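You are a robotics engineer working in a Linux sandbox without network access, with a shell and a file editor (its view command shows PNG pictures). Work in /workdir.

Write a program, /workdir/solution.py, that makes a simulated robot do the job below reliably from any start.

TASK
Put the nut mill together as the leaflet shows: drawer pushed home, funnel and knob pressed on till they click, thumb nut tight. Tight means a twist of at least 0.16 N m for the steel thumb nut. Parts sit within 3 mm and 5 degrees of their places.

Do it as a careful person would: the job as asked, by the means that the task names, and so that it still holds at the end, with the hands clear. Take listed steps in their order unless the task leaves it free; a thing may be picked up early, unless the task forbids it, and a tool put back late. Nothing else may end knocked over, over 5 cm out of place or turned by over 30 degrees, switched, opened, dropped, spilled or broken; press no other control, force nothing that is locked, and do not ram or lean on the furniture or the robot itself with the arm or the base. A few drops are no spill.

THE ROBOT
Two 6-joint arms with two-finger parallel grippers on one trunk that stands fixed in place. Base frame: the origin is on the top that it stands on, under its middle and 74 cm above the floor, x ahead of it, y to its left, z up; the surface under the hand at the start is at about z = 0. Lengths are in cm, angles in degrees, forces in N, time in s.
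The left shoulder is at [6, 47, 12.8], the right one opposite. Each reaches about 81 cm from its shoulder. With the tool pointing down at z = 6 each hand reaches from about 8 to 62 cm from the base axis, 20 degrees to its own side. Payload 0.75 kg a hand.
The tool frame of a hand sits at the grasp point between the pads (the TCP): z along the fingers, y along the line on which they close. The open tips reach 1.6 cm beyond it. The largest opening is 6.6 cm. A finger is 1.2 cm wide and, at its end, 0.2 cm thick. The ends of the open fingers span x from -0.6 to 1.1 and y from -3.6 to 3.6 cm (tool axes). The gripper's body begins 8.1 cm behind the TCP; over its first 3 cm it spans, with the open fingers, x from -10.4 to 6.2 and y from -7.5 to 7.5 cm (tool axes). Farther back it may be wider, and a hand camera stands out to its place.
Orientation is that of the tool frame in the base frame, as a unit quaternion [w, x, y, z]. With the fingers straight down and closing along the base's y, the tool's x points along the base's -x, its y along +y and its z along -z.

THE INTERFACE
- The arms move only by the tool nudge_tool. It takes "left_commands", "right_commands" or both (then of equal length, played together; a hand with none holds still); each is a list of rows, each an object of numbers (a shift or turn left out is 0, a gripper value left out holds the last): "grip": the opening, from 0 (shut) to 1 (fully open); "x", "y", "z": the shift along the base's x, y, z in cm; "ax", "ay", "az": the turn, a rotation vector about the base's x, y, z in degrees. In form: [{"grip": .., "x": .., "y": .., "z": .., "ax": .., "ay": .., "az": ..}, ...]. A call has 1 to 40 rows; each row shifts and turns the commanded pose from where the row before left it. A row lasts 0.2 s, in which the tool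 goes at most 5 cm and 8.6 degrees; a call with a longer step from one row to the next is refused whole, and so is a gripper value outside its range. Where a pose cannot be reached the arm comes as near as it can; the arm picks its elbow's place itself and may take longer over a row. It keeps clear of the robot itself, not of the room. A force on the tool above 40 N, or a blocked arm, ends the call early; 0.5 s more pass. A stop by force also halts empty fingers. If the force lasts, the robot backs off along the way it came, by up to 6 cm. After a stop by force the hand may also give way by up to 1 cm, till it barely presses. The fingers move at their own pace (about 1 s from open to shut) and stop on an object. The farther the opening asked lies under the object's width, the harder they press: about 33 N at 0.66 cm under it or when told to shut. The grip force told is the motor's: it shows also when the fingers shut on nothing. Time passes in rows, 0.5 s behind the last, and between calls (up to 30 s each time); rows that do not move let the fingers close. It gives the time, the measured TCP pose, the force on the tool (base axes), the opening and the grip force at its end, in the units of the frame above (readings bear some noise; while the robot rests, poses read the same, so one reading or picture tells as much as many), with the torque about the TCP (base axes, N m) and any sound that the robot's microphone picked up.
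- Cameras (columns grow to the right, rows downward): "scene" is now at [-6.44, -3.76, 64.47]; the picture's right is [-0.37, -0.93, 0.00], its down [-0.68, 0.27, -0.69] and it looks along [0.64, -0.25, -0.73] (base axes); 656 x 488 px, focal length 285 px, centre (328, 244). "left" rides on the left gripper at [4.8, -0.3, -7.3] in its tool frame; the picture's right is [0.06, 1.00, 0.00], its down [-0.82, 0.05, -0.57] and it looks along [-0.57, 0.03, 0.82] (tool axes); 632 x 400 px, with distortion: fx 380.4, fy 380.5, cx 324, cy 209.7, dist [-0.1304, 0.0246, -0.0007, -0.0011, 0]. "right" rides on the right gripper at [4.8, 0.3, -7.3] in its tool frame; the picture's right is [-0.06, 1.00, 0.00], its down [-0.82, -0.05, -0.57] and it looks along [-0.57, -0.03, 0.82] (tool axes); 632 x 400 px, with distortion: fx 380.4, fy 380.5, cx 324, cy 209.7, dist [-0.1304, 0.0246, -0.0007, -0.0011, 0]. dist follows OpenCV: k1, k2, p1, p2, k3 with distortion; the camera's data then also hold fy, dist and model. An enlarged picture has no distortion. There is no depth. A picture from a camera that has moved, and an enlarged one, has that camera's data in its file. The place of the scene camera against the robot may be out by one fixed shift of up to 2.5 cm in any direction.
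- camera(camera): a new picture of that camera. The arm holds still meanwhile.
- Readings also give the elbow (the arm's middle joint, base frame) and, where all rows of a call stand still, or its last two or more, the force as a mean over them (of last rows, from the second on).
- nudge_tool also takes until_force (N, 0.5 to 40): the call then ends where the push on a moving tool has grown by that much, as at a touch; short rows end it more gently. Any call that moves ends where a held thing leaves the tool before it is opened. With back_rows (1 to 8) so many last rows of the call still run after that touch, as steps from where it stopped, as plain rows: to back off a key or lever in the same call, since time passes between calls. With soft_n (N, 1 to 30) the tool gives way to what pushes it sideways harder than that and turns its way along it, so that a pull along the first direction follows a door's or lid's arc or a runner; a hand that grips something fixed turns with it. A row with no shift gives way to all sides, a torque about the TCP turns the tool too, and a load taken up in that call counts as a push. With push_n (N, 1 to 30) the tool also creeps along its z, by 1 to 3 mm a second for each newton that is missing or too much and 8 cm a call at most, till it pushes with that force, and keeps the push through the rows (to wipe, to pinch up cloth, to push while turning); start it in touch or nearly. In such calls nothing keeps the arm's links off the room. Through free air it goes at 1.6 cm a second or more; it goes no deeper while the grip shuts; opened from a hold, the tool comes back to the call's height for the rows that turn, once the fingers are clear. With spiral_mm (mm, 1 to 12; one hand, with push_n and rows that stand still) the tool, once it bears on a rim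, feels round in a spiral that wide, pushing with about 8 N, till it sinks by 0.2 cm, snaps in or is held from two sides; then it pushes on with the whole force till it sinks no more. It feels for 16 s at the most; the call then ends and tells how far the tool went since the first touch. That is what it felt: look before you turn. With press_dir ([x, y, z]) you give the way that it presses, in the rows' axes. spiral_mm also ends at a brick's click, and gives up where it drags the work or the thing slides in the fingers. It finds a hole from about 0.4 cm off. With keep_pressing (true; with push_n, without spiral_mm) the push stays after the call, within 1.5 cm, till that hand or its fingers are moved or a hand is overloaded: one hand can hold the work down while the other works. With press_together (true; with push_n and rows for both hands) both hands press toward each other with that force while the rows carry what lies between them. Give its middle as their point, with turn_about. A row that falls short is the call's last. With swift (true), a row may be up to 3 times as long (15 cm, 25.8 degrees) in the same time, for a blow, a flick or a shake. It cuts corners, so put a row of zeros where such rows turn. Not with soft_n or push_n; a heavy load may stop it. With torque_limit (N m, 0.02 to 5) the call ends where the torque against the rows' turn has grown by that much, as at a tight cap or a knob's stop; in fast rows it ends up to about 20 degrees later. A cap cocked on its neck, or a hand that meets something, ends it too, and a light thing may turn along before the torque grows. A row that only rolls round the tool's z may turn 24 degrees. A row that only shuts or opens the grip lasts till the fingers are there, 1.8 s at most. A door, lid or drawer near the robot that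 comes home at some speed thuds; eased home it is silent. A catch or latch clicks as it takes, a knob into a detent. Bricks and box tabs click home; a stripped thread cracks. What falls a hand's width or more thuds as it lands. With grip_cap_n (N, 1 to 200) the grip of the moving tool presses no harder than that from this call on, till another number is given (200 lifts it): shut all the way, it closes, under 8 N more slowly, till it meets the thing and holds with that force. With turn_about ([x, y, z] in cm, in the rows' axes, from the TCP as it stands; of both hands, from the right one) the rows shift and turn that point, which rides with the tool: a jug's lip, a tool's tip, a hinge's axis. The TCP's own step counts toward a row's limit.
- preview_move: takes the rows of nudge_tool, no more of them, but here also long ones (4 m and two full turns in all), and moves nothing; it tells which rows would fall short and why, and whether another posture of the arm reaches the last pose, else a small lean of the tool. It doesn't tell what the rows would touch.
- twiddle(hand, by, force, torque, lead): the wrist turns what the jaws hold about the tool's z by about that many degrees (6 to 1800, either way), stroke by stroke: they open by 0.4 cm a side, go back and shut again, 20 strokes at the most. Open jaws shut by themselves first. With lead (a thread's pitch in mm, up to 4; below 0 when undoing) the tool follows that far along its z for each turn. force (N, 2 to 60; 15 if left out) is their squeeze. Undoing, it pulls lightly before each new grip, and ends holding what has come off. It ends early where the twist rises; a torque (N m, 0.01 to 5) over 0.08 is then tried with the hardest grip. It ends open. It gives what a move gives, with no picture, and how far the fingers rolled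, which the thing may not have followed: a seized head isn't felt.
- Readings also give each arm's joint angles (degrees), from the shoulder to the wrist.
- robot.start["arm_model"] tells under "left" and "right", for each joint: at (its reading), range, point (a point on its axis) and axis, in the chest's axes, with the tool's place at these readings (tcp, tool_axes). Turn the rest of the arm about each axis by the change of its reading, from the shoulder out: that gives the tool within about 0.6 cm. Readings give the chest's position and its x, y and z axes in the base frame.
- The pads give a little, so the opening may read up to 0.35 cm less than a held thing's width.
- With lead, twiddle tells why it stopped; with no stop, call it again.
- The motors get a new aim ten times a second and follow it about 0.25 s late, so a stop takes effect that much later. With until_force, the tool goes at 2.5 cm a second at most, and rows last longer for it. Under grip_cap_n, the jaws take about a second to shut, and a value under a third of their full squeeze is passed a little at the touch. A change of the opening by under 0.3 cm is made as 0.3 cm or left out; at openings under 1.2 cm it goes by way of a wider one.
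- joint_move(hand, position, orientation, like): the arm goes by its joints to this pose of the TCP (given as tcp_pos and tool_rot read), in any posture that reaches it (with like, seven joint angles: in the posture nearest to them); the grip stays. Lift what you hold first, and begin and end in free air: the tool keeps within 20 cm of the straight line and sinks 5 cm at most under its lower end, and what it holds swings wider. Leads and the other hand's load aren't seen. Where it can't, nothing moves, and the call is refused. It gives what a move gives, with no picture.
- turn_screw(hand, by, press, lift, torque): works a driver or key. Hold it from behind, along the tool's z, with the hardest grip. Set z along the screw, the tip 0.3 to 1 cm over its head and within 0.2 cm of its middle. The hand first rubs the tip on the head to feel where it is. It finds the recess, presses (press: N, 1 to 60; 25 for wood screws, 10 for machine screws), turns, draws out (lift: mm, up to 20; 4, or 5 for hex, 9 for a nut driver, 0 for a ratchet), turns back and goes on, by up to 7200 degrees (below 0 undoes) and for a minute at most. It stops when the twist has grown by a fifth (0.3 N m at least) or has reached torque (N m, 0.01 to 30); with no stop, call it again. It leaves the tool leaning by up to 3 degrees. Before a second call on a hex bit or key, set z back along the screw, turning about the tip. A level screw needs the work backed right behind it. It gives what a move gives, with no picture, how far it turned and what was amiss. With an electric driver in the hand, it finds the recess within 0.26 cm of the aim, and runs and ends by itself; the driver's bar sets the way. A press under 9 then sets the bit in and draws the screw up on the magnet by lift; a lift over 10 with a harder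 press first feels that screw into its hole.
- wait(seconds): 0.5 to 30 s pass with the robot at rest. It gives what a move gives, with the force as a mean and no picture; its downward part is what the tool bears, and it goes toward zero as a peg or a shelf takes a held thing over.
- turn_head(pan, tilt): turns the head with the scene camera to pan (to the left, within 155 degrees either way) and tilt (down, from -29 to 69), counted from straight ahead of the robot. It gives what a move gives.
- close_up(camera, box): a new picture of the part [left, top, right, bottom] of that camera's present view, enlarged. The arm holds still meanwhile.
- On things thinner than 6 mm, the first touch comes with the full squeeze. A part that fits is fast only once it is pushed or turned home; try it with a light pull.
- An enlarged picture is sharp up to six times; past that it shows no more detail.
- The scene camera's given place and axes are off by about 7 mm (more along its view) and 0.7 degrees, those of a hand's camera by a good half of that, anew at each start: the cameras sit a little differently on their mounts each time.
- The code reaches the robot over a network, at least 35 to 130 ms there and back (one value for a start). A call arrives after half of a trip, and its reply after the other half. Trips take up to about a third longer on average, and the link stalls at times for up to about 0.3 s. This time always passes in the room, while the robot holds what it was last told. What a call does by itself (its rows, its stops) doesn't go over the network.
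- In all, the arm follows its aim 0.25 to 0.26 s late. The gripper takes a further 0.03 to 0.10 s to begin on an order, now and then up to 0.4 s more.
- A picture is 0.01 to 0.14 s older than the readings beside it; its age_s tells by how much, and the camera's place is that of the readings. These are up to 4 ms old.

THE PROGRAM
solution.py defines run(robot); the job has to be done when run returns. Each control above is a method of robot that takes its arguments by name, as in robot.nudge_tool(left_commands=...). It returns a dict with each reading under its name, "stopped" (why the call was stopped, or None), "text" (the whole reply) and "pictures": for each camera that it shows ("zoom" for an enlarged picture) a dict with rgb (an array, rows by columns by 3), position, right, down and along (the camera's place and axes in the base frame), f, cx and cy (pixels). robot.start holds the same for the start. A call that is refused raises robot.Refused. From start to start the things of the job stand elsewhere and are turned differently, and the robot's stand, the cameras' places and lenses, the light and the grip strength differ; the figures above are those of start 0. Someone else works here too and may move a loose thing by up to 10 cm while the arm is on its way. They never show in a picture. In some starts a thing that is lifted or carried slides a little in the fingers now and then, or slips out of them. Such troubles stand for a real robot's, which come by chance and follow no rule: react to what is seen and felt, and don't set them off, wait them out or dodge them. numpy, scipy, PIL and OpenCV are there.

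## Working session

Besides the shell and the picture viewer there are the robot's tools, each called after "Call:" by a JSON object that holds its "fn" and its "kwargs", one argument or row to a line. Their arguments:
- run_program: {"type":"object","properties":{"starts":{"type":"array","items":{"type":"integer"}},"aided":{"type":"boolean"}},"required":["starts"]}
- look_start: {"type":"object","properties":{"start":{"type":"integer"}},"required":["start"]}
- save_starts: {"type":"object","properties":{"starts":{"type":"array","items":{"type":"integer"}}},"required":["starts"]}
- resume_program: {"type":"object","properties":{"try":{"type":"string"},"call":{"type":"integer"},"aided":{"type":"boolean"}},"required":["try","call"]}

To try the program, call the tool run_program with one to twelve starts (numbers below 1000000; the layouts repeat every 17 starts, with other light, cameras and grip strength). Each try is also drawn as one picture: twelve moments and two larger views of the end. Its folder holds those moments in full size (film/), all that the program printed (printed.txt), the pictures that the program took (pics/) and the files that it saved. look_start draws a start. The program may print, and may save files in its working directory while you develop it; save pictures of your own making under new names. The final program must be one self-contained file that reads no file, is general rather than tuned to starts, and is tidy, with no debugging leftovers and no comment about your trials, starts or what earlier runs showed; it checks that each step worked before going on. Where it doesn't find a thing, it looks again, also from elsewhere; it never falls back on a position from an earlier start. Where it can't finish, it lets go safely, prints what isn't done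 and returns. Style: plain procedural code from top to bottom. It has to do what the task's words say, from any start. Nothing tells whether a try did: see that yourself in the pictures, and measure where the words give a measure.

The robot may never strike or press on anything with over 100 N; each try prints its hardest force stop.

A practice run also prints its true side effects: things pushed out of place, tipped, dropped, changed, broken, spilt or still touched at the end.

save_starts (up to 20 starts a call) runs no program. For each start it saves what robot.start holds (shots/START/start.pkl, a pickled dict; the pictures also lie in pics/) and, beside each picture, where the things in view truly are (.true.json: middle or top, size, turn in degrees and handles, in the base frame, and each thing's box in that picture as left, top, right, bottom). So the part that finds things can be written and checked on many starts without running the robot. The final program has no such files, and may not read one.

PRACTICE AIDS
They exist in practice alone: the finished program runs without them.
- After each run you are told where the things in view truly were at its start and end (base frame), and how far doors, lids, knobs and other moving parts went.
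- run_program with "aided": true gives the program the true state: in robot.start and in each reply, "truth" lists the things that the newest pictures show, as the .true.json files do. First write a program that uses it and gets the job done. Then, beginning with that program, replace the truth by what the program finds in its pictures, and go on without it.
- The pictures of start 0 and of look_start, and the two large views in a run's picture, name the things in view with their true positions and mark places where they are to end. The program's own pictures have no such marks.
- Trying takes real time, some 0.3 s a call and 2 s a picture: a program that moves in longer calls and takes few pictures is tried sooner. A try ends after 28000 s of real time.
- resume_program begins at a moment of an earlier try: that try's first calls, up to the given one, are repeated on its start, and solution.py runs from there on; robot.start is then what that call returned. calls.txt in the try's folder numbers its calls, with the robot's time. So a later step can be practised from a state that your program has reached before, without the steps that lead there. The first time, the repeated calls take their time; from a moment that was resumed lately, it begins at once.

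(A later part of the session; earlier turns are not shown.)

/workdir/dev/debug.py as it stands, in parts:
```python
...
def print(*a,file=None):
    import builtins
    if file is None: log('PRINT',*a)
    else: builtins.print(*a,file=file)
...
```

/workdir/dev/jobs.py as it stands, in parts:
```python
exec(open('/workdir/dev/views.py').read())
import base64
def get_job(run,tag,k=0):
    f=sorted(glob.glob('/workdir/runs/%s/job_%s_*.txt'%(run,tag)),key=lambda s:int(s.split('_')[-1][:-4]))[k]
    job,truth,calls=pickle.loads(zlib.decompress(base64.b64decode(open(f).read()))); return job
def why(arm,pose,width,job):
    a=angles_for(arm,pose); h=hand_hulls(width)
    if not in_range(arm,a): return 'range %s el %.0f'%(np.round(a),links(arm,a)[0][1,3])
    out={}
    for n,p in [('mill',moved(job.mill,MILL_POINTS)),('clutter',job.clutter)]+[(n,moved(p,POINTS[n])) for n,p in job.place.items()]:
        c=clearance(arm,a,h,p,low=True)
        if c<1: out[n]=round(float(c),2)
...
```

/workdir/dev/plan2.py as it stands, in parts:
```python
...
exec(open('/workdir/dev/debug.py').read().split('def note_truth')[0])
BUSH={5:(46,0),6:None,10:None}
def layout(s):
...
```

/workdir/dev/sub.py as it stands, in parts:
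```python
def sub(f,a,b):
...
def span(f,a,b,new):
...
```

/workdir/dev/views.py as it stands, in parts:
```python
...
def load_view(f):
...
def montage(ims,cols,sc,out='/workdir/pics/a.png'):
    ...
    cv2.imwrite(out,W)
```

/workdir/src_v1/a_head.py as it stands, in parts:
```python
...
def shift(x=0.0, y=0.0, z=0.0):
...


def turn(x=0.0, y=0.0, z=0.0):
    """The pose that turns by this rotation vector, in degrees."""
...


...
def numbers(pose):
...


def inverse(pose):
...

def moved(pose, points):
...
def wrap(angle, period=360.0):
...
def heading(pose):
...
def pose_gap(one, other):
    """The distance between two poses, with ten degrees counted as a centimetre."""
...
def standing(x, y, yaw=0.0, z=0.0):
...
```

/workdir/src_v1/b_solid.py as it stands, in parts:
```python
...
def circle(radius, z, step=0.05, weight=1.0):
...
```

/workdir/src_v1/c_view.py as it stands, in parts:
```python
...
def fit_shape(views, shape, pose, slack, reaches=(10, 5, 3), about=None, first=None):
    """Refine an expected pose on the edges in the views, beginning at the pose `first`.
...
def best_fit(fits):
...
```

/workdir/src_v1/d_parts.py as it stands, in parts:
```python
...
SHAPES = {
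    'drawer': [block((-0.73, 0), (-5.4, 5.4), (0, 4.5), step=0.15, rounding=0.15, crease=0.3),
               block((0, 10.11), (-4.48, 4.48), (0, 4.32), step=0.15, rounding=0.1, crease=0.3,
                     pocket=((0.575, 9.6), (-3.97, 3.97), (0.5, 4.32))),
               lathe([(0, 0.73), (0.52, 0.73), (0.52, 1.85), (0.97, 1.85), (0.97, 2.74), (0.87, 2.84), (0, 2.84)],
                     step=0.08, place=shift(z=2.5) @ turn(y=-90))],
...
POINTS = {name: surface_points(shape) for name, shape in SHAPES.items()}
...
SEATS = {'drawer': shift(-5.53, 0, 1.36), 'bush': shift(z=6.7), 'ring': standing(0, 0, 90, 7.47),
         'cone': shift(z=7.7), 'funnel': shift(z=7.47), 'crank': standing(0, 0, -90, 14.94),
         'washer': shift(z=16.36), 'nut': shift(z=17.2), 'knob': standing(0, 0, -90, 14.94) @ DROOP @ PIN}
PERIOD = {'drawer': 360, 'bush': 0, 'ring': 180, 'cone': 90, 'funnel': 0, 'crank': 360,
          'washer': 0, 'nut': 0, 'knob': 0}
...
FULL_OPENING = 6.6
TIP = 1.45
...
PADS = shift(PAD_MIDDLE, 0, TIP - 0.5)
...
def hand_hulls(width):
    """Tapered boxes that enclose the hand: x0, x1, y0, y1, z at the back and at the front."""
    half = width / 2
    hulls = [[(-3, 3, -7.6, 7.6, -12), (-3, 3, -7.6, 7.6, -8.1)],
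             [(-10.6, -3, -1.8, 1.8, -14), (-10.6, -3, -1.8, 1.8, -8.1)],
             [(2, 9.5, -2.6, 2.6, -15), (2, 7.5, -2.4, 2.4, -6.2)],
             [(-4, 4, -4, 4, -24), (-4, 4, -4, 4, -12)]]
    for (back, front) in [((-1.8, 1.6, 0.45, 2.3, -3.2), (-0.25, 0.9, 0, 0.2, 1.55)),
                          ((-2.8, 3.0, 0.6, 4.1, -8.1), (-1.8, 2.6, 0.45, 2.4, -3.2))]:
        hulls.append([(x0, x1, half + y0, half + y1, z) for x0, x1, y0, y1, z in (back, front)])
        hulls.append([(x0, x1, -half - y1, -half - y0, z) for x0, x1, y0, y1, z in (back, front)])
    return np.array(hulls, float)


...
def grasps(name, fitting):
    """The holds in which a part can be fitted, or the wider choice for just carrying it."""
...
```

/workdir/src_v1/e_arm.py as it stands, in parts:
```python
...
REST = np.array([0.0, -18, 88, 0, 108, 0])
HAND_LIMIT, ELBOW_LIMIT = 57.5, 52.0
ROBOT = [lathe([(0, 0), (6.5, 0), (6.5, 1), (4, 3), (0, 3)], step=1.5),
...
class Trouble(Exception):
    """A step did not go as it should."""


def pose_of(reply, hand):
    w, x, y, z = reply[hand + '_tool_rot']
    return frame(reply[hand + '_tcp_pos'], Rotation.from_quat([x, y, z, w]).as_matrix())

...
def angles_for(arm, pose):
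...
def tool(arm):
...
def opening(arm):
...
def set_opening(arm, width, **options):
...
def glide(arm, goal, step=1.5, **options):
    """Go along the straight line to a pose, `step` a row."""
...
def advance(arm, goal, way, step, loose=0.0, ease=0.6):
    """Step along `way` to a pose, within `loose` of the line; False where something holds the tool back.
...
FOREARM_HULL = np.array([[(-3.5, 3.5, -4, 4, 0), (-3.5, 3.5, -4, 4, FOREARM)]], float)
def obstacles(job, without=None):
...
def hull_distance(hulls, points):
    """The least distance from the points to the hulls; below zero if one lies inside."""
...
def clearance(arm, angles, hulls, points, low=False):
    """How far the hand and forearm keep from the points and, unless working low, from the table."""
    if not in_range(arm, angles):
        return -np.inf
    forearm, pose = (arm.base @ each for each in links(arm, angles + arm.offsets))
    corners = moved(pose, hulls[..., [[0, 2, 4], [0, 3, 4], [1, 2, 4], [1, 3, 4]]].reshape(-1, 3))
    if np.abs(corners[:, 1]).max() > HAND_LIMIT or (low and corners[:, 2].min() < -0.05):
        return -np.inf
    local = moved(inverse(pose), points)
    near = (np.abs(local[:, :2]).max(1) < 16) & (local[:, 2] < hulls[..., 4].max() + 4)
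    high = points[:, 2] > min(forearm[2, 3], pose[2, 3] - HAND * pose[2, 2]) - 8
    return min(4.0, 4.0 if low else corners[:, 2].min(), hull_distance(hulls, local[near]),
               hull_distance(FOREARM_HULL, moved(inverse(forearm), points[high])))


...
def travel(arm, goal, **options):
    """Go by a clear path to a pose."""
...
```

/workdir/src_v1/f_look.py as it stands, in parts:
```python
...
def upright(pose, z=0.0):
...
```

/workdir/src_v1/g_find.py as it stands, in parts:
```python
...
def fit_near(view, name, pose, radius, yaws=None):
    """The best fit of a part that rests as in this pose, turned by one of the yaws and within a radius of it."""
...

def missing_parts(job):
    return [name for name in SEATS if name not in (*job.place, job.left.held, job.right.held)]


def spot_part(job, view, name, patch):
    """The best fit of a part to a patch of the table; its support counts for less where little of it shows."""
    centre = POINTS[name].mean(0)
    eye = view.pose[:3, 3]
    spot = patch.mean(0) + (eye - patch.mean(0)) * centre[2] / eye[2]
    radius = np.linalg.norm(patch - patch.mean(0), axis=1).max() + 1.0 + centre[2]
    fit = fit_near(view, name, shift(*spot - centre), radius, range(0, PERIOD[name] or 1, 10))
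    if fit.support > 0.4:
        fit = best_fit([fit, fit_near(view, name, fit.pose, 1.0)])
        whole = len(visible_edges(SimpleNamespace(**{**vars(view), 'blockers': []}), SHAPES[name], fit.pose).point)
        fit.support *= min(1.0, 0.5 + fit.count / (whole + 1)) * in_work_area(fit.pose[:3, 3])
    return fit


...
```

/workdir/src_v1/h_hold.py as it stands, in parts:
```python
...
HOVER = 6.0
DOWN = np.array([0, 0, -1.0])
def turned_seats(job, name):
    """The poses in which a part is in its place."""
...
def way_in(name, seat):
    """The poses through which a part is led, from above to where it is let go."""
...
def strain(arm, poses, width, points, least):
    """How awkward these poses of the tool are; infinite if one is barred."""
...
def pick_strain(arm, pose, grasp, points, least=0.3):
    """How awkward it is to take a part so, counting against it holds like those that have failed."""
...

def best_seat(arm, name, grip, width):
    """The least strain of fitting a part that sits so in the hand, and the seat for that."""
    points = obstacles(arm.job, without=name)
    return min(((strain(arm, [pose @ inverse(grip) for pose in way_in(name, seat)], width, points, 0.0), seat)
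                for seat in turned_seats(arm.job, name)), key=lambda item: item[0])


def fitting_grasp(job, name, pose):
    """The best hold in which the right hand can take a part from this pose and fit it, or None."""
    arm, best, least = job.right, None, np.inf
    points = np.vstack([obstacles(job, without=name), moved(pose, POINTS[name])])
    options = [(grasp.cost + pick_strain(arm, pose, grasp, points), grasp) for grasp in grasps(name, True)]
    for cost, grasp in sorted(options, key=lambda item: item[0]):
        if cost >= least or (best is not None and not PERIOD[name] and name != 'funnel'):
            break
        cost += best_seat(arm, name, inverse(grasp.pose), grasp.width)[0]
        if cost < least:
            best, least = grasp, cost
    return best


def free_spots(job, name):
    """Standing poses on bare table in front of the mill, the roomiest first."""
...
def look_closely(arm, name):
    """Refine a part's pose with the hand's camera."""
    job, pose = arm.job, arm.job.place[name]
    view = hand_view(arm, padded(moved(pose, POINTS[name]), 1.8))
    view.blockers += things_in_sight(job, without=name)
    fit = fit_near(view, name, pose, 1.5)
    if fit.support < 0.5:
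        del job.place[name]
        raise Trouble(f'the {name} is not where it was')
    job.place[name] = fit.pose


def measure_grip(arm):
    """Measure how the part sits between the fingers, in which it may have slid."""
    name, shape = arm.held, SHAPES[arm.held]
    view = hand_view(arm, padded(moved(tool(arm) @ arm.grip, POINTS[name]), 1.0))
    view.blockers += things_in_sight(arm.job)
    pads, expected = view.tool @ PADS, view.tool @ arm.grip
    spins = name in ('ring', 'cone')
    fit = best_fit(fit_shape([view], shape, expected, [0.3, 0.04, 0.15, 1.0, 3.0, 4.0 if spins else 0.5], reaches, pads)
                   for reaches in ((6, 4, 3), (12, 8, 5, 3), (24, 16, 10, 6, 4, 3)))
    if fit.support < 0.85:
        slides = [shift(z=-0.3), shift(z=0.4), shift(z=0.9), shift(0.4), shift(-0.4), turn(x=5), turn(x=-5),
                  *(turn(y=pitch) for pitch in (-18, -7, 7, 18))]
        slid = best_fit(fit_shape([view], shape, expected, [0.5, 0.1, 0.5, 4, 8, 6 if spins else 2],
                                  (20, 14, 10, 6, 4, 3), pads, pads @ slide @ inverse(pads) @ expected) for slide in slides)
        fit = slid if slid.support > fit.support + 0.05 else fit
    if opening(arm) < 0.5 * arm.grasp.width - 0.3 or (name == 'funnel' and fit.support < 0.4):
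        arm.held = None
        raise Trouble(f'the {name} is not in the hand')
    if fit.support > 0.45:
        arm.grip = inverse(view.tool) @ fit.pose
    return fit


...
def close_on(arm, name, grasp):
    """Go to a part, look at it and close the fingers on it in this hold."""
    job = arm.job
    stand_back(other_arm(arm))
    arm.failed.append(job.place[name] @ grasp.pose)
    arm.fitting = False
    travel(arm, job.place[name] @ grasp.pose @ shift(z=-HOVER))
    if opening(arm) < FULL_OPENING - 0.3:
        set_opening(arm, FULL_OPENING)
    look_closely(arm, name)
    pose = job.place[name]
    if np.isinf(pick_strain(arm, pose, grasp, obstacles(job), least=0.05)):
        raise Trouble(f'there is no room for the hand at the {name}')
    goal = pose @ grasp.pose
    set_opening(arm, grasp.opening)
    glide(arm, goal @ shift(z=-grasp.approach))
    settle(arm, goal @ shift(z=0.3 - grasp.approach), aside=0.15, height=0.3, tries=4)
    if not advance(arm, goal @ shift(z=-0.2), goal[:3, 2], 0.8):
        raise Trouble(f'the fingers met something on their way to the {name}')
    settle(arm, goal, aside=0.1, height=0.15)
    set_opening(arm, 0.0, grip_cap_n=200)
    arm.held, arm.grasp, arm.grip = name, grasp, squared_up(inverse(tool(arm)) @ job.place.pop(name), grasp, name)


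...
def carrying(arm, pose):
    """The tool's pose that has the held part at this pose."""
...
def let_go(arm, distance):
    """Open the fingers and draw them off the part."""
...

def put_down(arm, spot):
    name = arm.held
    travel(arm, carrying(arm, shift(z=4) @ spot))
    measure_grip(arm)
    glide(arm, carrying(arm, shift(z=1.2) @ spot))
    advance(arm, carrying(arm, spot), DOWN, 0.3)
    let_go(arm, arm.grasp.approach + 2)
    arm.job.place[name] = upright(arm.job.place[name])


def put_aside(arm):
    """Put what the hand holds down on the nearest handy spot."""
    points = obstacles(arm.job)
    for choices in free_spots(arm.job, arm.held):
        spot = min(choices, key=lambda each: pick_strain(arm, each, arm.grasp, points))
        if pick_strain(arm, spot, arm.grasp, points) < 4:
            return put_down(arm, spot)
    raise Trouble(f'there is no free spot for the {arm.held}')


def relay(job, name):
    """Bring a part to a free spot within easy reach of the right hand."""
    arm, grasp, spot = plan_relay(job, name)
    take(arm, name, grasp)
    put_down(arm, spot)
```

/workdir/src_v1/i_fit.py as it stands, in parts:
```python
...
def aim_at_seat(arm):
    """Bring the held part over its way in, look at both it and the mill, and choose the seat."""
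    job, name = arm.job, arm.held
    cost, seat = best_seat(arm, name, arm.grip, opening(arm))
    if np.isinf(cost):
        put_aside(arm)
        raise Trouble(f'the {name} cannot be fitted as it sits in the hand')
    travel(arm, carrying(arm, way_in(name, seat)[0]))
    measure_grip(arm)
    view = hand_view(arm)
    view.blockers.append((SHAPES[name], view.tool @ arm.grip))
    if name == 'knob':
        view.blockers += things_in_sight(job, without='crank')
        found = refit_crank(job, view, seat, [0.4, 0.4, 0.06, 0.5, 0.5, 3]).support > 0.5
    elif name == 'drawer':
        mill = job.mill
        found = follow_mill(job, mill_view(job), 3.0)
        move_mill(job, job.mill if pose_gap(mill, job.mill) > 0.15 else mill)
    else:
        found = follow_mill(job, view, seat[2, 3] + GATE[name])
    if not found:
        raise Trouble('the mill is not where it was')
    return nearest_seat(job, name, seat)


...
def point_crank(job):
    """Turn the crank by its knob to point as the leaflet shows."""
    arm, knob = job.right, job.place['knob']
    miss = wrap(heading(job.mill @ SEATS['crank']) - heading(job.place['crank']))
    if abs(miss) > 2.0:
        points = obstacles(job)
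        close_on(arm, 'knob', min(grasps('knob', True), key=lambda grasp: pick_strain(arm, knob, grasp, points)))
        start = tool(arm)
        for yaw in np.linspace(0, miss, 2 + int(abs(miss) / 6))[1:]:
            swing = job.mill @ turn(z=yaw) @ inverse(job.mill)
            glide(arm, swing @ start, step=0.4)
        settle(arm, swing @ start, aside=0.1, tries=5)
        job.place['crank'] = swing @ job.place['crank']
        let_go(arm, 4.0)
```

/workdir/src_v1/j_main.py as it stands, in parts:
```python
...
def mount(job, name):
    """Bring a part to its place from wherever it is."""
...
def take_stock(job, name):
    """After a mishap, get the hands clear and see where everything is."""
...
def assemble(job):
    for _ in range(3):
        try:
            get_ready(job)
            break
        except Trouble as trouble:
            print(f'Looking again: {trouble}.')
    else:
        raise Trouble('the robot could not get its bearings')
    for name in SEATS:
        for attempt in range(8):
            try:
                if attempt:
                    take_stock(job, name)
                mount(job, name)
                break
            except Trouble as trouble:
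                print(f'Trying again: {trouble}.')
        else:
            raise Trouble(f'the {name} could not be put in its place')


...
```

```bash
cd /workdir; cat >> dev/jobs.py <<'E'
def get_calls(run):
    f=open('/workdir/runs/%s/calls.pkl'%run,'rb'); C=[None]
    while 1:
        try: C.append(pickle.load(f))
        except EOFError: return C
def trace(job,run,a,b,hand='right'):
    arm=getattr(job,hand)
    for i,(c,k,r) in list(enumerate(get_calls(run)[1:],1))[a-1:b]:
        if c=='nudge_tool' and hand+'_commands' in k:
            job.reply=r; rows=k[hand+'_commands']; d=np.array([sum(x.get(n,0) for x in rows) for n in 'xyz'])
            print(i,len(rows),d,moved(tool(arm),(0,0,TIP)),np.array(r[hand+'_wrist_force']).round(),opening(arm),why(arm,tool(arm),opening(arm),job))
E
cat > dev/t9.py <<'E'
exec(open('/workdir/dev/jobs.py').read())
job=get_job('029_start12','washer'); trace(job,'029_start12',549,560); trace(job,'029_start12',580,588)
E
python3 dev/t9.py
```

```text
549 1 [0 0 0] [ 46.67 -12.7    5.37] [-6. -5. -1.] 6.61 {'funnel': 0.74}
551 1 [0 0 0] [ 46.76 -12.64   5.35] [-12. -10.  -1.] 4.21 {}
552 4 [ 0.25  0.06 -4.03] [ 46.99 -12.28   1.89] [3. 2. 4.] 4.21 {'funnel': 0.29}
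553 2 [ 0.36 -0.13  0.33] [ 47.14 -12.31   1.48] [ 9. 10.  2.] 4.21 {'funnel': 0.31}
554 2 [ 0.19 -0.03  0.42] [ 47.14 -12.26   1.48] [ 9. 11. -2.] 4.21 {'washer': 0.97, 'funnel': 0.33}
555 2 [ 0.14 -0.14  0.34] [ 47.08 -12.32   1.49] [-3.  1. -7.] 4.21 {'funnel': 0.3}
556 2 [ 0.19 -0.08  0.33] [ 47.08 -12.32   1.52] [ 5.  8. -6.] 4.21 {'funnel': 0.3}
557 3 [-0.   -0.23 -1.74] [ 47.28 -11.97   1.3 ] [ 9. 13.  7.] 4.21 {'washer': 0.58, 'funnel': 0.41}
558 3 [ 0.06 -0.36 -0.8 ] [ 47.25 -12.08   1.06] [ 7. 11.  8.] 4.21 {'washer': 0.58, 'funnel': 0.36}
559 3 [ 0.04 -0.29 -0.62] [ 47.28 -12.25   0.71] [ 5. 10.  8.] 4.21 {'washer': 0.69, 'funnel': 0.35}
560 2 [0.22 0.17 1.79] [ 47.22 -12.46   0.71] [-1.  4. -8.] 4.21 {'washer': 0.72, 'funnel': 0.29}
580 1 [0 0 0] [ 46.99 -12.63   5.21] [-5. -4.  2.] 4.21 {}
581 4 [ 0.13  0.13 -3.81] [ 47.36 -12.34   2.09] [3. 1. 4.] 4.21 {'funnel': 0.52}
582 3 [-0.06 -0.04 -0.64] [ 47.19 -12.26   0.85] [8. 7. 3.] 4.21 {'washer': 0.73, 'funnel': 0.31}
583 2 [-0.08 -0.32 -1.33] [ 47.   -12.27   0.04] [-2.  0.  4.] 4.21 wall/table
584 2 [ 0.38 -0.07  0.79] [ 47.   -12.29   0.04] [-1.  3.  0.] 4.21 wall/table
585 2 [ 0.32 -0.1   0.27] [ 47.01 -12.29   0.05] [ 5.  7. -1.] 4.21 wall/table
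586 2 [ 0.27 -0.13  0.26] [ 47.03 -12.19   0.07] [ 2.  7. -2.] 4.21 {'washer': 0.71, 'funnel': 0.48}
587 2 [ 0.25 -0.22  0.24] [ 47.13 -12.15   0.21] [-8. -1. -4.] 4.21 {'washer': 0.63, 'funnel': 0.45}
588 1 [0 0 0] [ 47.14 -12.15   0.22] [-4.  3.  0.] 2.46 {'washer': -0.18, 'funnel': 0.45}
```

```bash
cd /workdir; cat > dev/t9.py <<'E'
exec(open('/workdir/dev/jobs.py').read())
job=get_job('029_start12','washer'); C=get_calls('029_start12'); arm=job.right
for i in (552,553,557,559,582,583):
    job.reply=C[i][2]; H=hand_hulls(4.2)
    for n in ('funnel','crank'):
      L=moved(inverse(tool(arm)),moved(job.place[n],POINTS[n]))
      d=np.array([[hull_distance(h[None],p[None]) for p in L] for h in H]); 
      print(i,n,[(k,round(d[k].min(),2),L[d[k].argmin()].round(1).tolist()) for k in range(len(H)) if d[k].min()<1.6])
E
python3 dev/t9.py; ls runs/029_start12/film; python3 -c "
import json;print(json.load(open('/workdir/shots/0/pics/000_scene.json')).keys())"; python3 - <<'E'
import cv2,glob
im=cv2.imread(sorted(glob.glob('/workdir/runs/029_start12/film/*'))[-1]); print(im.shape)
a=cv2.imread('/workdir/start0/pics/000_scene.png'); cv2.imwrite('/workdir/pics/a.png',cv2.resize(a[20:330,150:520],None,fx=3,fy=3,interpolation=cv2.INTER_CUBIC))
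E
```

```text
552 funnel [(0, np.float64(0.29), [-3.3, 7.6, -10.5]), (1, np.float64(0.58), [-9.3, 2.4, -10.5])]
552 crank []
553 funnel [(0, np.float64(0.31), [-3.3, 7.6, -11.0]), (1, np.float64(0.57), [-9.3, 2.4, -11.0]), (3, np.float64(1.3), [-4.5, 4.6, -11.0])]
553 crank []
557 funnel [(0, np.float64(0.41), [-3.4, 7.7, -11.3]), (1, np.float64(0.55), [-9.4, 2.4, -11.3]), (3, np.float64(1.13), [-4.5, 4.7, -11.3])]
557 crank []
559 funnel [(0, np.float64(0.35), [-3.4, 7.6, -11.8]), (1, np.float64(0.58), [-9.4, 2.4, -11.8]), (3, np.float64(0.85), [-4.5, 4.6, -11.8])]
559 crank []
582 funnel [(0, np.float64(0.31), [-3.3, 7.6, -11.6]), (1, np.float64(0.57), [-9.3, 2.4, -11.7]), (3, np.float64(0.87), [-4.5, 4.6, -11.7])]
582 crank []
583 funnel [(0, np.float64(0.46), [-3.3, 7.6, -12.4]), (1, np.float64(0.55), [-9.3, 2.4, -12.4]), (3, np.float64(0.76), [-4.4, 4.6, -12.4])]
583 crank []
00_0s.png
01_28s.png
02_94s.png
03_142s.png
04_217s.png
05_324s.png
06_489s.png
07_676s.png
08_836s.png
09_958s.png
10_1191s.png
11_1341s.png
dict_keys(['position', 'right', 'down', 'along', 'f', 'cx', 'cy', 'age_s'])
(400, 640, 3)
```

View /workdir/pics/a.png

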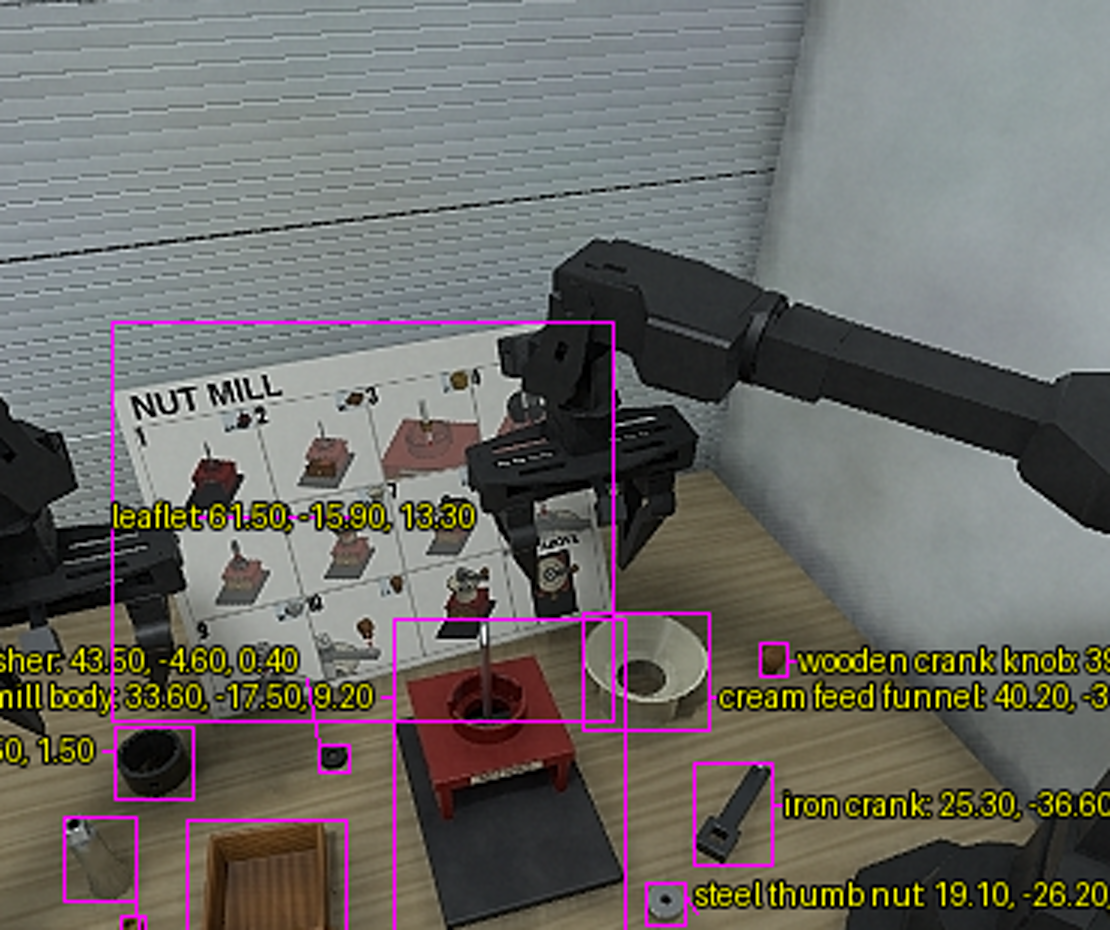

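```bash
cd /workdir; cat > /tmp/e.py <<'E'
exec(open('/workdir/dev/sub.py').read())
f='src/d_parts.py'
span(f,"    hulls = [[(-3, 3, -7.6","    for (back, front) in",'''    hulls = [[(-3.8, 3.8, -8.2, 8.2, -13), (-3.8, 3.8, -8.2, 8.2, -8.1)],
             [(-11.1, -3, -2.6, 2.6, -14.5), (-11.1, -3, -2.6, 2.6, -8.1)],
             [(2, 10, -3.2, 3.2, -15), (2, 7.8, -2.8, 2.8, -6.2)],
             [(-4.5, 4.5, -4.5, 4.5, -24), (-4.5, 4.5, -4.5, 4.5, -12)]]
''')
f='src/e_arm.py'
sub(f,"HAND_LIMIT, ELBOW_LIMIT = 57.5, 52.0","HAND_LIMIT, ELBOW_LIMIT = 59.8, 52.0")
sub(f,"""    if np.abs(corners[:, 1]).max() > HAND_LIMIT or (low and corners[:, 2].min() < -0.05):
""","""    if low and corners[:, 2].min() < -0.05:
""")
sub(f,"""    return min(4.0, 4.0 if low else corners[:, 2].min(), hull_distance(hulls, local[near]),
               hull_distance(FOREARM_HULL, moved(inverse(forearm), points[high])))""",
"""    return min(4.0, 4.0 if low else corners[:, 2].min(), HAND_LIMIT - np.abs(corners[:, 1]).max(),
               hull_distance(hulls, local[near]), hull_distance(FOREARM_HULL, moved(inverse(forearm), points[high])))""")
sub(f,'''"""How far the hand and forearm keep from the points and, unless working low, from the table."""''','''"""How far hand and forearm keep from the points, the room's sides and, unless working low, the table."""''')
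sub(f,'''    """A step did not go as it should."""
''','''    """A step did not go as it should."""


class Surprise(Trouble):
    """A closer look calls for a new plan; nothing has been touched."""
''')
f='src/g_find.py'
sub(f,'''def missing_parts(job):''','''def spun(view, name, fit):
    """A fit of a nearly round part, turned to where its lugs or its square show best."""
    if name in ('ring', 'cone') and fit.support > 0.4:
        body, marks = SHAPES[name][:1], [solid for solid in SHAPES[name] if solid.kind == 'block']
        sight = SimpleNamespace(**{**vars(view), 'blockers': view.blockers + [(body, fit.pose)]})
        turns = [fit_shape([sight], marks, fit.pose @ turn(z=wrap(yaw, PERIOD[name])), [0, 0, 0, 0, 0, 3], (5, 3))
                 for yaw in range(0, PERIOD[name], 5)]
        best = max(turns, key=lambda each: (each.support - 0.5) * each.count + 2 * (each is turns[0]))
        fit.pose = best.pose
    return fit


def missing_parts(job):''')
sub(f,"        fit = best_fit([fit, fit_near(view, name, fit.pose, 1.0)])\n","        fit = spun(view, name, best_fit([fit, fit_near(view, name, fit.pose, 1.0)]))\n")
f='src/h_hold.py'
span(f,"def best_seat(","def fitting_grasp",'''def best_seat(arm, name, grip, width, least=0.0):
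    """The least strain of fitting a part that sits so in the hand, and the seat for that."""
    points = obstacles(arm.job, without=name)
    return min(((strain(arm, [pose @ inverse(grip) for pose in way_in(name, seat)], width, points, least), seat)
                for seat in turned_seats(arm.job, name)), key=lambda item: item[0])


''')
span(f,"    fit = fit_near(view, name, pose, 1.5)","def measure_grip",'''    fit = fit_near(view, name, pose, 1.5)
    if fit.support < 0.7 and name in ('drawer', 'crank'):
        turned = fit_near(view, name, pose, 8.0, range(0, 360, 10))
        fit = best_fit([fit, turned if turned.support < 0.4 else fit_near(view, name, turned.pose, 1.0)])
    if fit.support < 0.5:
        del job.place[name]
        raise Trouble(f'the {name} is not where it was')
    job.place[name] = spun(view, name, fit).pose


''')
sub(f,"        arm.grip = inverse(view.tool) @ fit.pose\n","        arm.grip = inverse(view.tool) @ spun(view, name, fit).pose\n")
span(f,"    arm.failed.append(job.place[name] @ grasp.pose)","    set_opening(arm, grasp.opening)",'''    planned, arm.fitting = job.place[name] @ grasp.pose, False
    travel(arm, planned @ shift(z=-HOVER))
    if opening(arm) < FULL_OPENING - 0.3:
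        set_opening(arm, FULL_OPENING)
    look_closely(arm, name)
    pose = shift(z=max(0.0, -job.place[name][2, 3])) @ job.place[name]
    if pose_gap(planned, pose @ grasp.pose) > 2.5 or np.isinf(pick_strain(arm, pose, grasp, obstacles(job), 0.05)):
        raise Surprise(f'the {name} needs another hold')
    goal = job.place[name] @ grasp.pose
    arm.failed.append(goal)
''')
span(f,"def put_down(","def relay(",'''def put_down(arm, wanted=None):
    """Put what the hand holds down on the wanted spot or, failing that, on the next handy one."""
    name, points = arm.held, obstacles(arm.job)

    def awkward(spot):
        return strain(arm, [carrying(arm, shift(z=z) @ spot) for z in (0.3, 4)] + [carrying(arm, spot) @ shift(z=-5)],
                      opening(arm) + 1.2, points, 0.2)

    if wanted is None:
        measure_grip(arm)
    for choices in [[wanted]] * (wanted is not None) + free_spots(arm.job, name):
        spot = min(choices, key=awkward)
        if awkward(spot) < 4:
            travel(arm, carrying(arm, shift(z=4) @ spot))
            measure_grip(arm)
        if awkward(spot) < 4:
            glide(arm, carrying(arm, shift(z=1.2) @ spot))
            advance(arm, carrying(arm, spot), DOWN, 0.3)
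            let_go(arm, arm.grasp.approach + 2)
            arm.job.place[name] = upright(arm.job.place[name])
            return
    raise Trouble(f'there is no free spot for the {name}')


''')
import re
for f in ('src/i_fit.py','src/j_main.py'):
    s=open('/workdir/'+f).read(); open('/workdir/'+f,'w').write(s.replace('put_aside(','put_down('))
sub('src/i_fit.py',"best_seat(arm, name, arm.grip, opening(arm))","best_seat(arm, name, arm.grip, opening(arm), least=-0.5)")
sub('src/i_fit.py',"if abs(miss) > 2.0:","if abs(miss) > 1.3:")
span('src/j_main.py',"    for name in SEATS:\n        for attempt","        else:\n            raise Trouble(f'the {name} could",'''    for name in SEATS:
        upset = False
        for _ in range(10):
            try:
                if upset:
                    take_stock(job, name)
                mount(job, name)
                break
            except Trouble as trouble:
                print(f'Trying again: {trouble}.')
                upset = not isinstance(trouble, Surprise)
''')
E
python3 /tmp/e.py; sed -i 's/BUSH={5:(46,0),6:None,10:None}/BUSH={5:(46,0)}/' dev/plan2.py
cat > dev/t9.py <<'E'
exec(open('/workdir/dev/jobs.py').read())
for f in sorted(glob.glob('/workdir/runs/029_start[51]/v*.pkz')):
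    v,d=load_view(f)
    if d.name in ('ring','cone') and d.kind in('near','grip'):
        S=SHAPES[d.name]
        fit=fit_near(v,d.name,d.pose,1.5) if d.kind=='near' else best_fit(fit_shape([v],S,v.tool@d.grip,[.4,.1,.4,3,8,4],r,v.tool@PADS) for r in ((6,4,3),(24,16,10,6,4,3)))
        p=fit.pose; t=time.time(); spun(v,d.name,fit); print(v.id,d.kind[0],d.name[0],'%.0f'%heading(inverse(p)@fit.pose),end='; ')
print(time.time()-t)
E
python3 dev/t9.py; (python3 dev/plan2.py 0 1 2 3 4 5 6 7 8 > /tmp/p1 2>&1 &  python3 dev/plan2.py 9 10 11 12 13 14 15 16 > /tmp/p2 2>&1; wait); cat /tmp/p1 /tmp/p2 | sed 's/ [0-9]*s\]/]/g; s/ c0.0//g; s/funnel crank washer nut knob/OK/'
```

```text
82 n c -0; 93 g c 4; 95 g c 0; 256 n r -0; 268 g r 1; 290 n r -0; 301 g r 0; 303 g r 0; 316 n r 0; 328 g r -0; 330 g r -0; 359 n r -0; 373 g r -0; 375 g r -0; 403 n r 0; 413 g r -0; 415 g r 0; 438 n c -0; 451 g c 0; 453 g c 0; 217 n r 0; 229 g r -0; 231 g r 0; 242 n r 0; 258 g r 0; 260 g r -0; 312 g r -6; 434 g r -9; 464 n r -0; 472 g r 0; 474 g r 0; 500 n c -0; 510 g c 0; 512 g c 0; 527 n c -0; 538 g c 0; 540 g c -1; 0.7422704696655273
0: drawer [bush l] bush [ring l] ring [cone l] cone OK 
1: [cone r] [nut r] drawer bush [ring l] ring cone [crank r c1.6] [washer r c1.0] OK 
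2: [knob r] drawer bush [ring l] ring [cone l] cone OK 
3: [nut r] drawer [bush l] bush ring [cone l] cone [washer r c1.0] OK 
4: drawer [bush l] bush [ring r c1.0] ring [cone l] cone [knob r c1.0] OK 
5: drawer [bush r c1.0] bush [ring l] ring [cone l] cone [crank r c1.6] OK 
6: [knob r] drawer ring cone [washer r c1.0] OK 
7: drawer [bush r c1.0] bush ring [cone l] cone [knob r c1.0] OK 
8: [knob r] drawer [bush l] bush ring cone [crank r] [nut r c1.0] OK 
9: [nut r] drawer bush ring [cone l] cone [knob r c1.0] OK 
10: drawer [ring l] ring cone OK 
11: drawer bush [ring l] ring [cone l] cone OK 
12: drawer [bush l] bush [ring r c1.0] ring [cone l] cone [crank r] [washer r] [nut r c1.0] [knob r] OK 
13: drawer bush ring cone [nut r] OK 
14: [crank r] drawer bush [ring l c1.0] ring [cone l] cone !! neither hand can get at the washer crank !! neither hand can get at the washer nut [knob r c1.0] knob 
15: drawer [bush l] bush ring [cone l] cone [washer r] [knob r c1.0] OK 
16: drawer [bush l] bush [ring l] ring cone [crank r c1.0] [nut r c1.0] OK 
```

```bash
cd /workdir; cat > dev/t9.py <<'E'
__name__='x'
exec(open('/workdir/dev/plan2.py').read())
job=layout(14); print(numbers(inverse(job.mill)@job.place['washer']),{n:p[:2,3] for n,p in job.place.items()},job.mill[:2,3])
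for stage in (0,1):
    pts=obstacles(job); res=[]
    for arm in (job.right,job.left):
        for g in grasps('washer',False):
            at=job.place['washer']@g.pose
            c=min(clearance(arm,angles_for(arm,p),hand_hulls(g.opening),pts,low=True) for p in (at,at@shift(z=-2.5),shift(z=4)@at))
            h=clearance(arm,angles_for(arm,at@shift(z=-6)),hand_hulls(6.6),pts,low=True)
            res.append((min(c,h-.45),c,h,arm.hand,g.cost,why(arm,at,g.opening,job)))
    for r in sorted(res,key=lambda r:-r[0])[:4]: print(stage,'%.2f %.2f %.2f'%r[:3],r[3:])
    for n in ('drawer','bush','ring','cone'): job.place[n]=job.mill@SEATS[n]
E
python3 dev/t9.py
```

```text
[11.098 -0.324  0.     0.     0.    33.   ] {'drawer': array([14.937,  2.821]), 'ring': array([45.5,  4. ]), 'bush': array([ 47.4, -11.9]), 'cone': array([41.2, 12. ]), 'crank': array([ 10.92, -13.37]), 'washer': array([ 47.9, -17.6]), 'funnel': array([ 38.6, -39.1]), 'knob': array([ 23.5, -51.2]), 'nut': array([ 27.9, -37.3])} [ 36.798 -17.664]
0 0.34 0.34 1.75 ('right', 0.0, {'mill': 0.34, 'clutter': 0.44, 'washer': 0.8})
0 0.29 0.34 0.74 ('right', 0.0, {'mill': 0.34, 'clutter': 0.49, 'washer': 0.81})
0 -0.03 -0.03 1.83 ('right', 0.0, {'mill': -0.03, 'clutter': 0.89, 'washer': 0.81})
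0 -0.03 -0.03 1.94 ('right', 0.0, {'mill': -0.03, 'clutter': 0.02, 'washer': 0.81})
1 -0.03 -0.03 1.83 ('right', 0.0, {'mill': -0.03, 'clutter': 0.89, 'washer': 0.81})
1 -0.03 -0.03 1.94 ('right', 0.0, {'mill': -0.03, 'clutter': 0.02, 'washer': 0.81})
1 -0.08 -0.08 1.56 ('right', 1.0, {'mill': 0.08, 'clutter': -0.08, 'ring': 0.12, 'washer': 0.8})
1 -0.08 -0.08 1.56 ('right', 1.0, {'mill': 0.08, 'clutter': -0.08, 'ring': 0.08, 'washer': 0.8})
```

```bash
cd /workdir; cat > dev/t9.py <<'E'
exec(open('/workdir/dev/jobs.py').read())
ims=[]
for run in ('029_start12','029_start2','029_start6','029_start1'):
  for tag in ('drawer','washer'):
    f=sorted(glob.glob('/workdir/runs/%s/job_%s_*.txt'%(run,tag)))[0]
    job,T,calls=pickle.loads(zlib.decompress(base64.b64decode(open(f).read())))
    im=np.full((420,330,3),255,np.uint8); fix=job.mill@inverse(standing(*T['mill']['centre'][:2],T['mill']['yaw']+90)@shift(3.9))
    P=moved(inverse(fix),job.clutter); foot=46.9 if run[-1]=='6' else 51.9
    P=P[(P[:,0]>10)&(P[:,1]<12)&(P[:,1]>-58)&(P[:,2]<16)]
    for p in P: cv2.circle(im,(int((p[0]-.73*p[2]-30)*10),int((12-p[1])*6)),2,(0,int(255-p[2]*15),255-int(p[2]*8)),-1)
    cv2.line(im,(int((foot-30)*10),0),(int((foot-30)*10),420),(0,0,0)); cv2.putText(im,run[4:]+tag,(3,14),0,.5,(0,0,0)); ims.append(im)
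montage(ims,4,.8)
E
python3 dev/t9.py
```

```text
(no output)
```

View /workdir/pics/a.png

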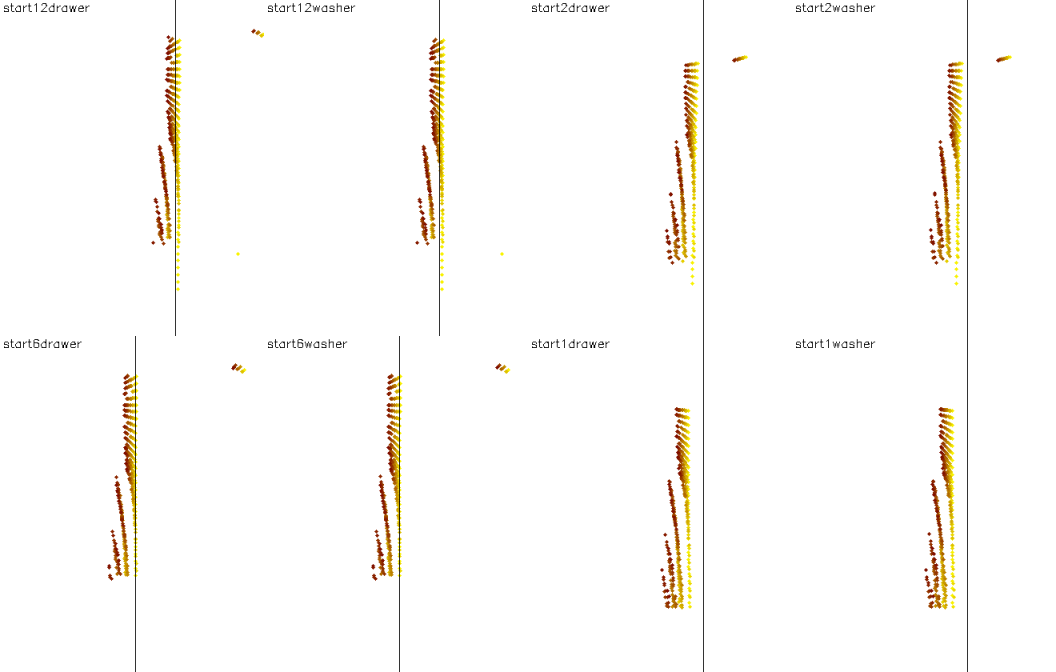

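```bash
cd /workdir && ls && ls dev src && wc -l src/* && cat dev/mk.sh && ls runs | tail -8
```

```text
__pycache__
dev
pics
runs
shots
solution.py
src
src_v1
start0
dev:
base.py
cal.pkl
cal0.py
calls.py
debug.py
e1.py
e10.py
e11.py
e12.py
e2.py
e3.py
e4.py
e5.py
e6.py
e7.py
e8.py
e9.py
fb.py
fb2.py
fb3.py
fe.py
ff.py
ff2.py
fp.py
hooks.py
jobs.py
kin.py
lay.py
lg.sh
load.py
mk.sh
ml.py
mont.py
ov.py
parts.py
plan2.py
plan_test.py
plot.py
pts.py
res.sh
slips.py
sm.sh
sub.py
sv.py
t1.py
t10.py
t11.py
t2.py
t3.py
t4.py
t5.py
t6.py
t7.py
t8.py
t9.py
views.py
vis.py

src:
a_head.py
b_solid.py
c_view.py
d_parts.py
e_arm.py
f_look.py
g_find.py
h_hold.py
i_fit.py
j_main.py
   80 src/a_head.py
  181 src/b_solid.py
  143 src/c_view.py
  141 src/d_parts.py
  325 src/e_arm.py
  241 src/f_look.py
  219 src/g_find.py
  241 src/h_hold.py
  260 src/i_fit.py
  180 src/j_main.py
 2011 total
#!/bin/bash
cd /workdir; cat src/*.py > solution.py; for f in "$@"; do cat dev/$f.py >> solution.py; done; python3 -m py_compile solution.py && wc -l solution.py
029_start1
029_start12
029_start2
029_start3
029_start4
029_start5
029_start6
029_start8
```

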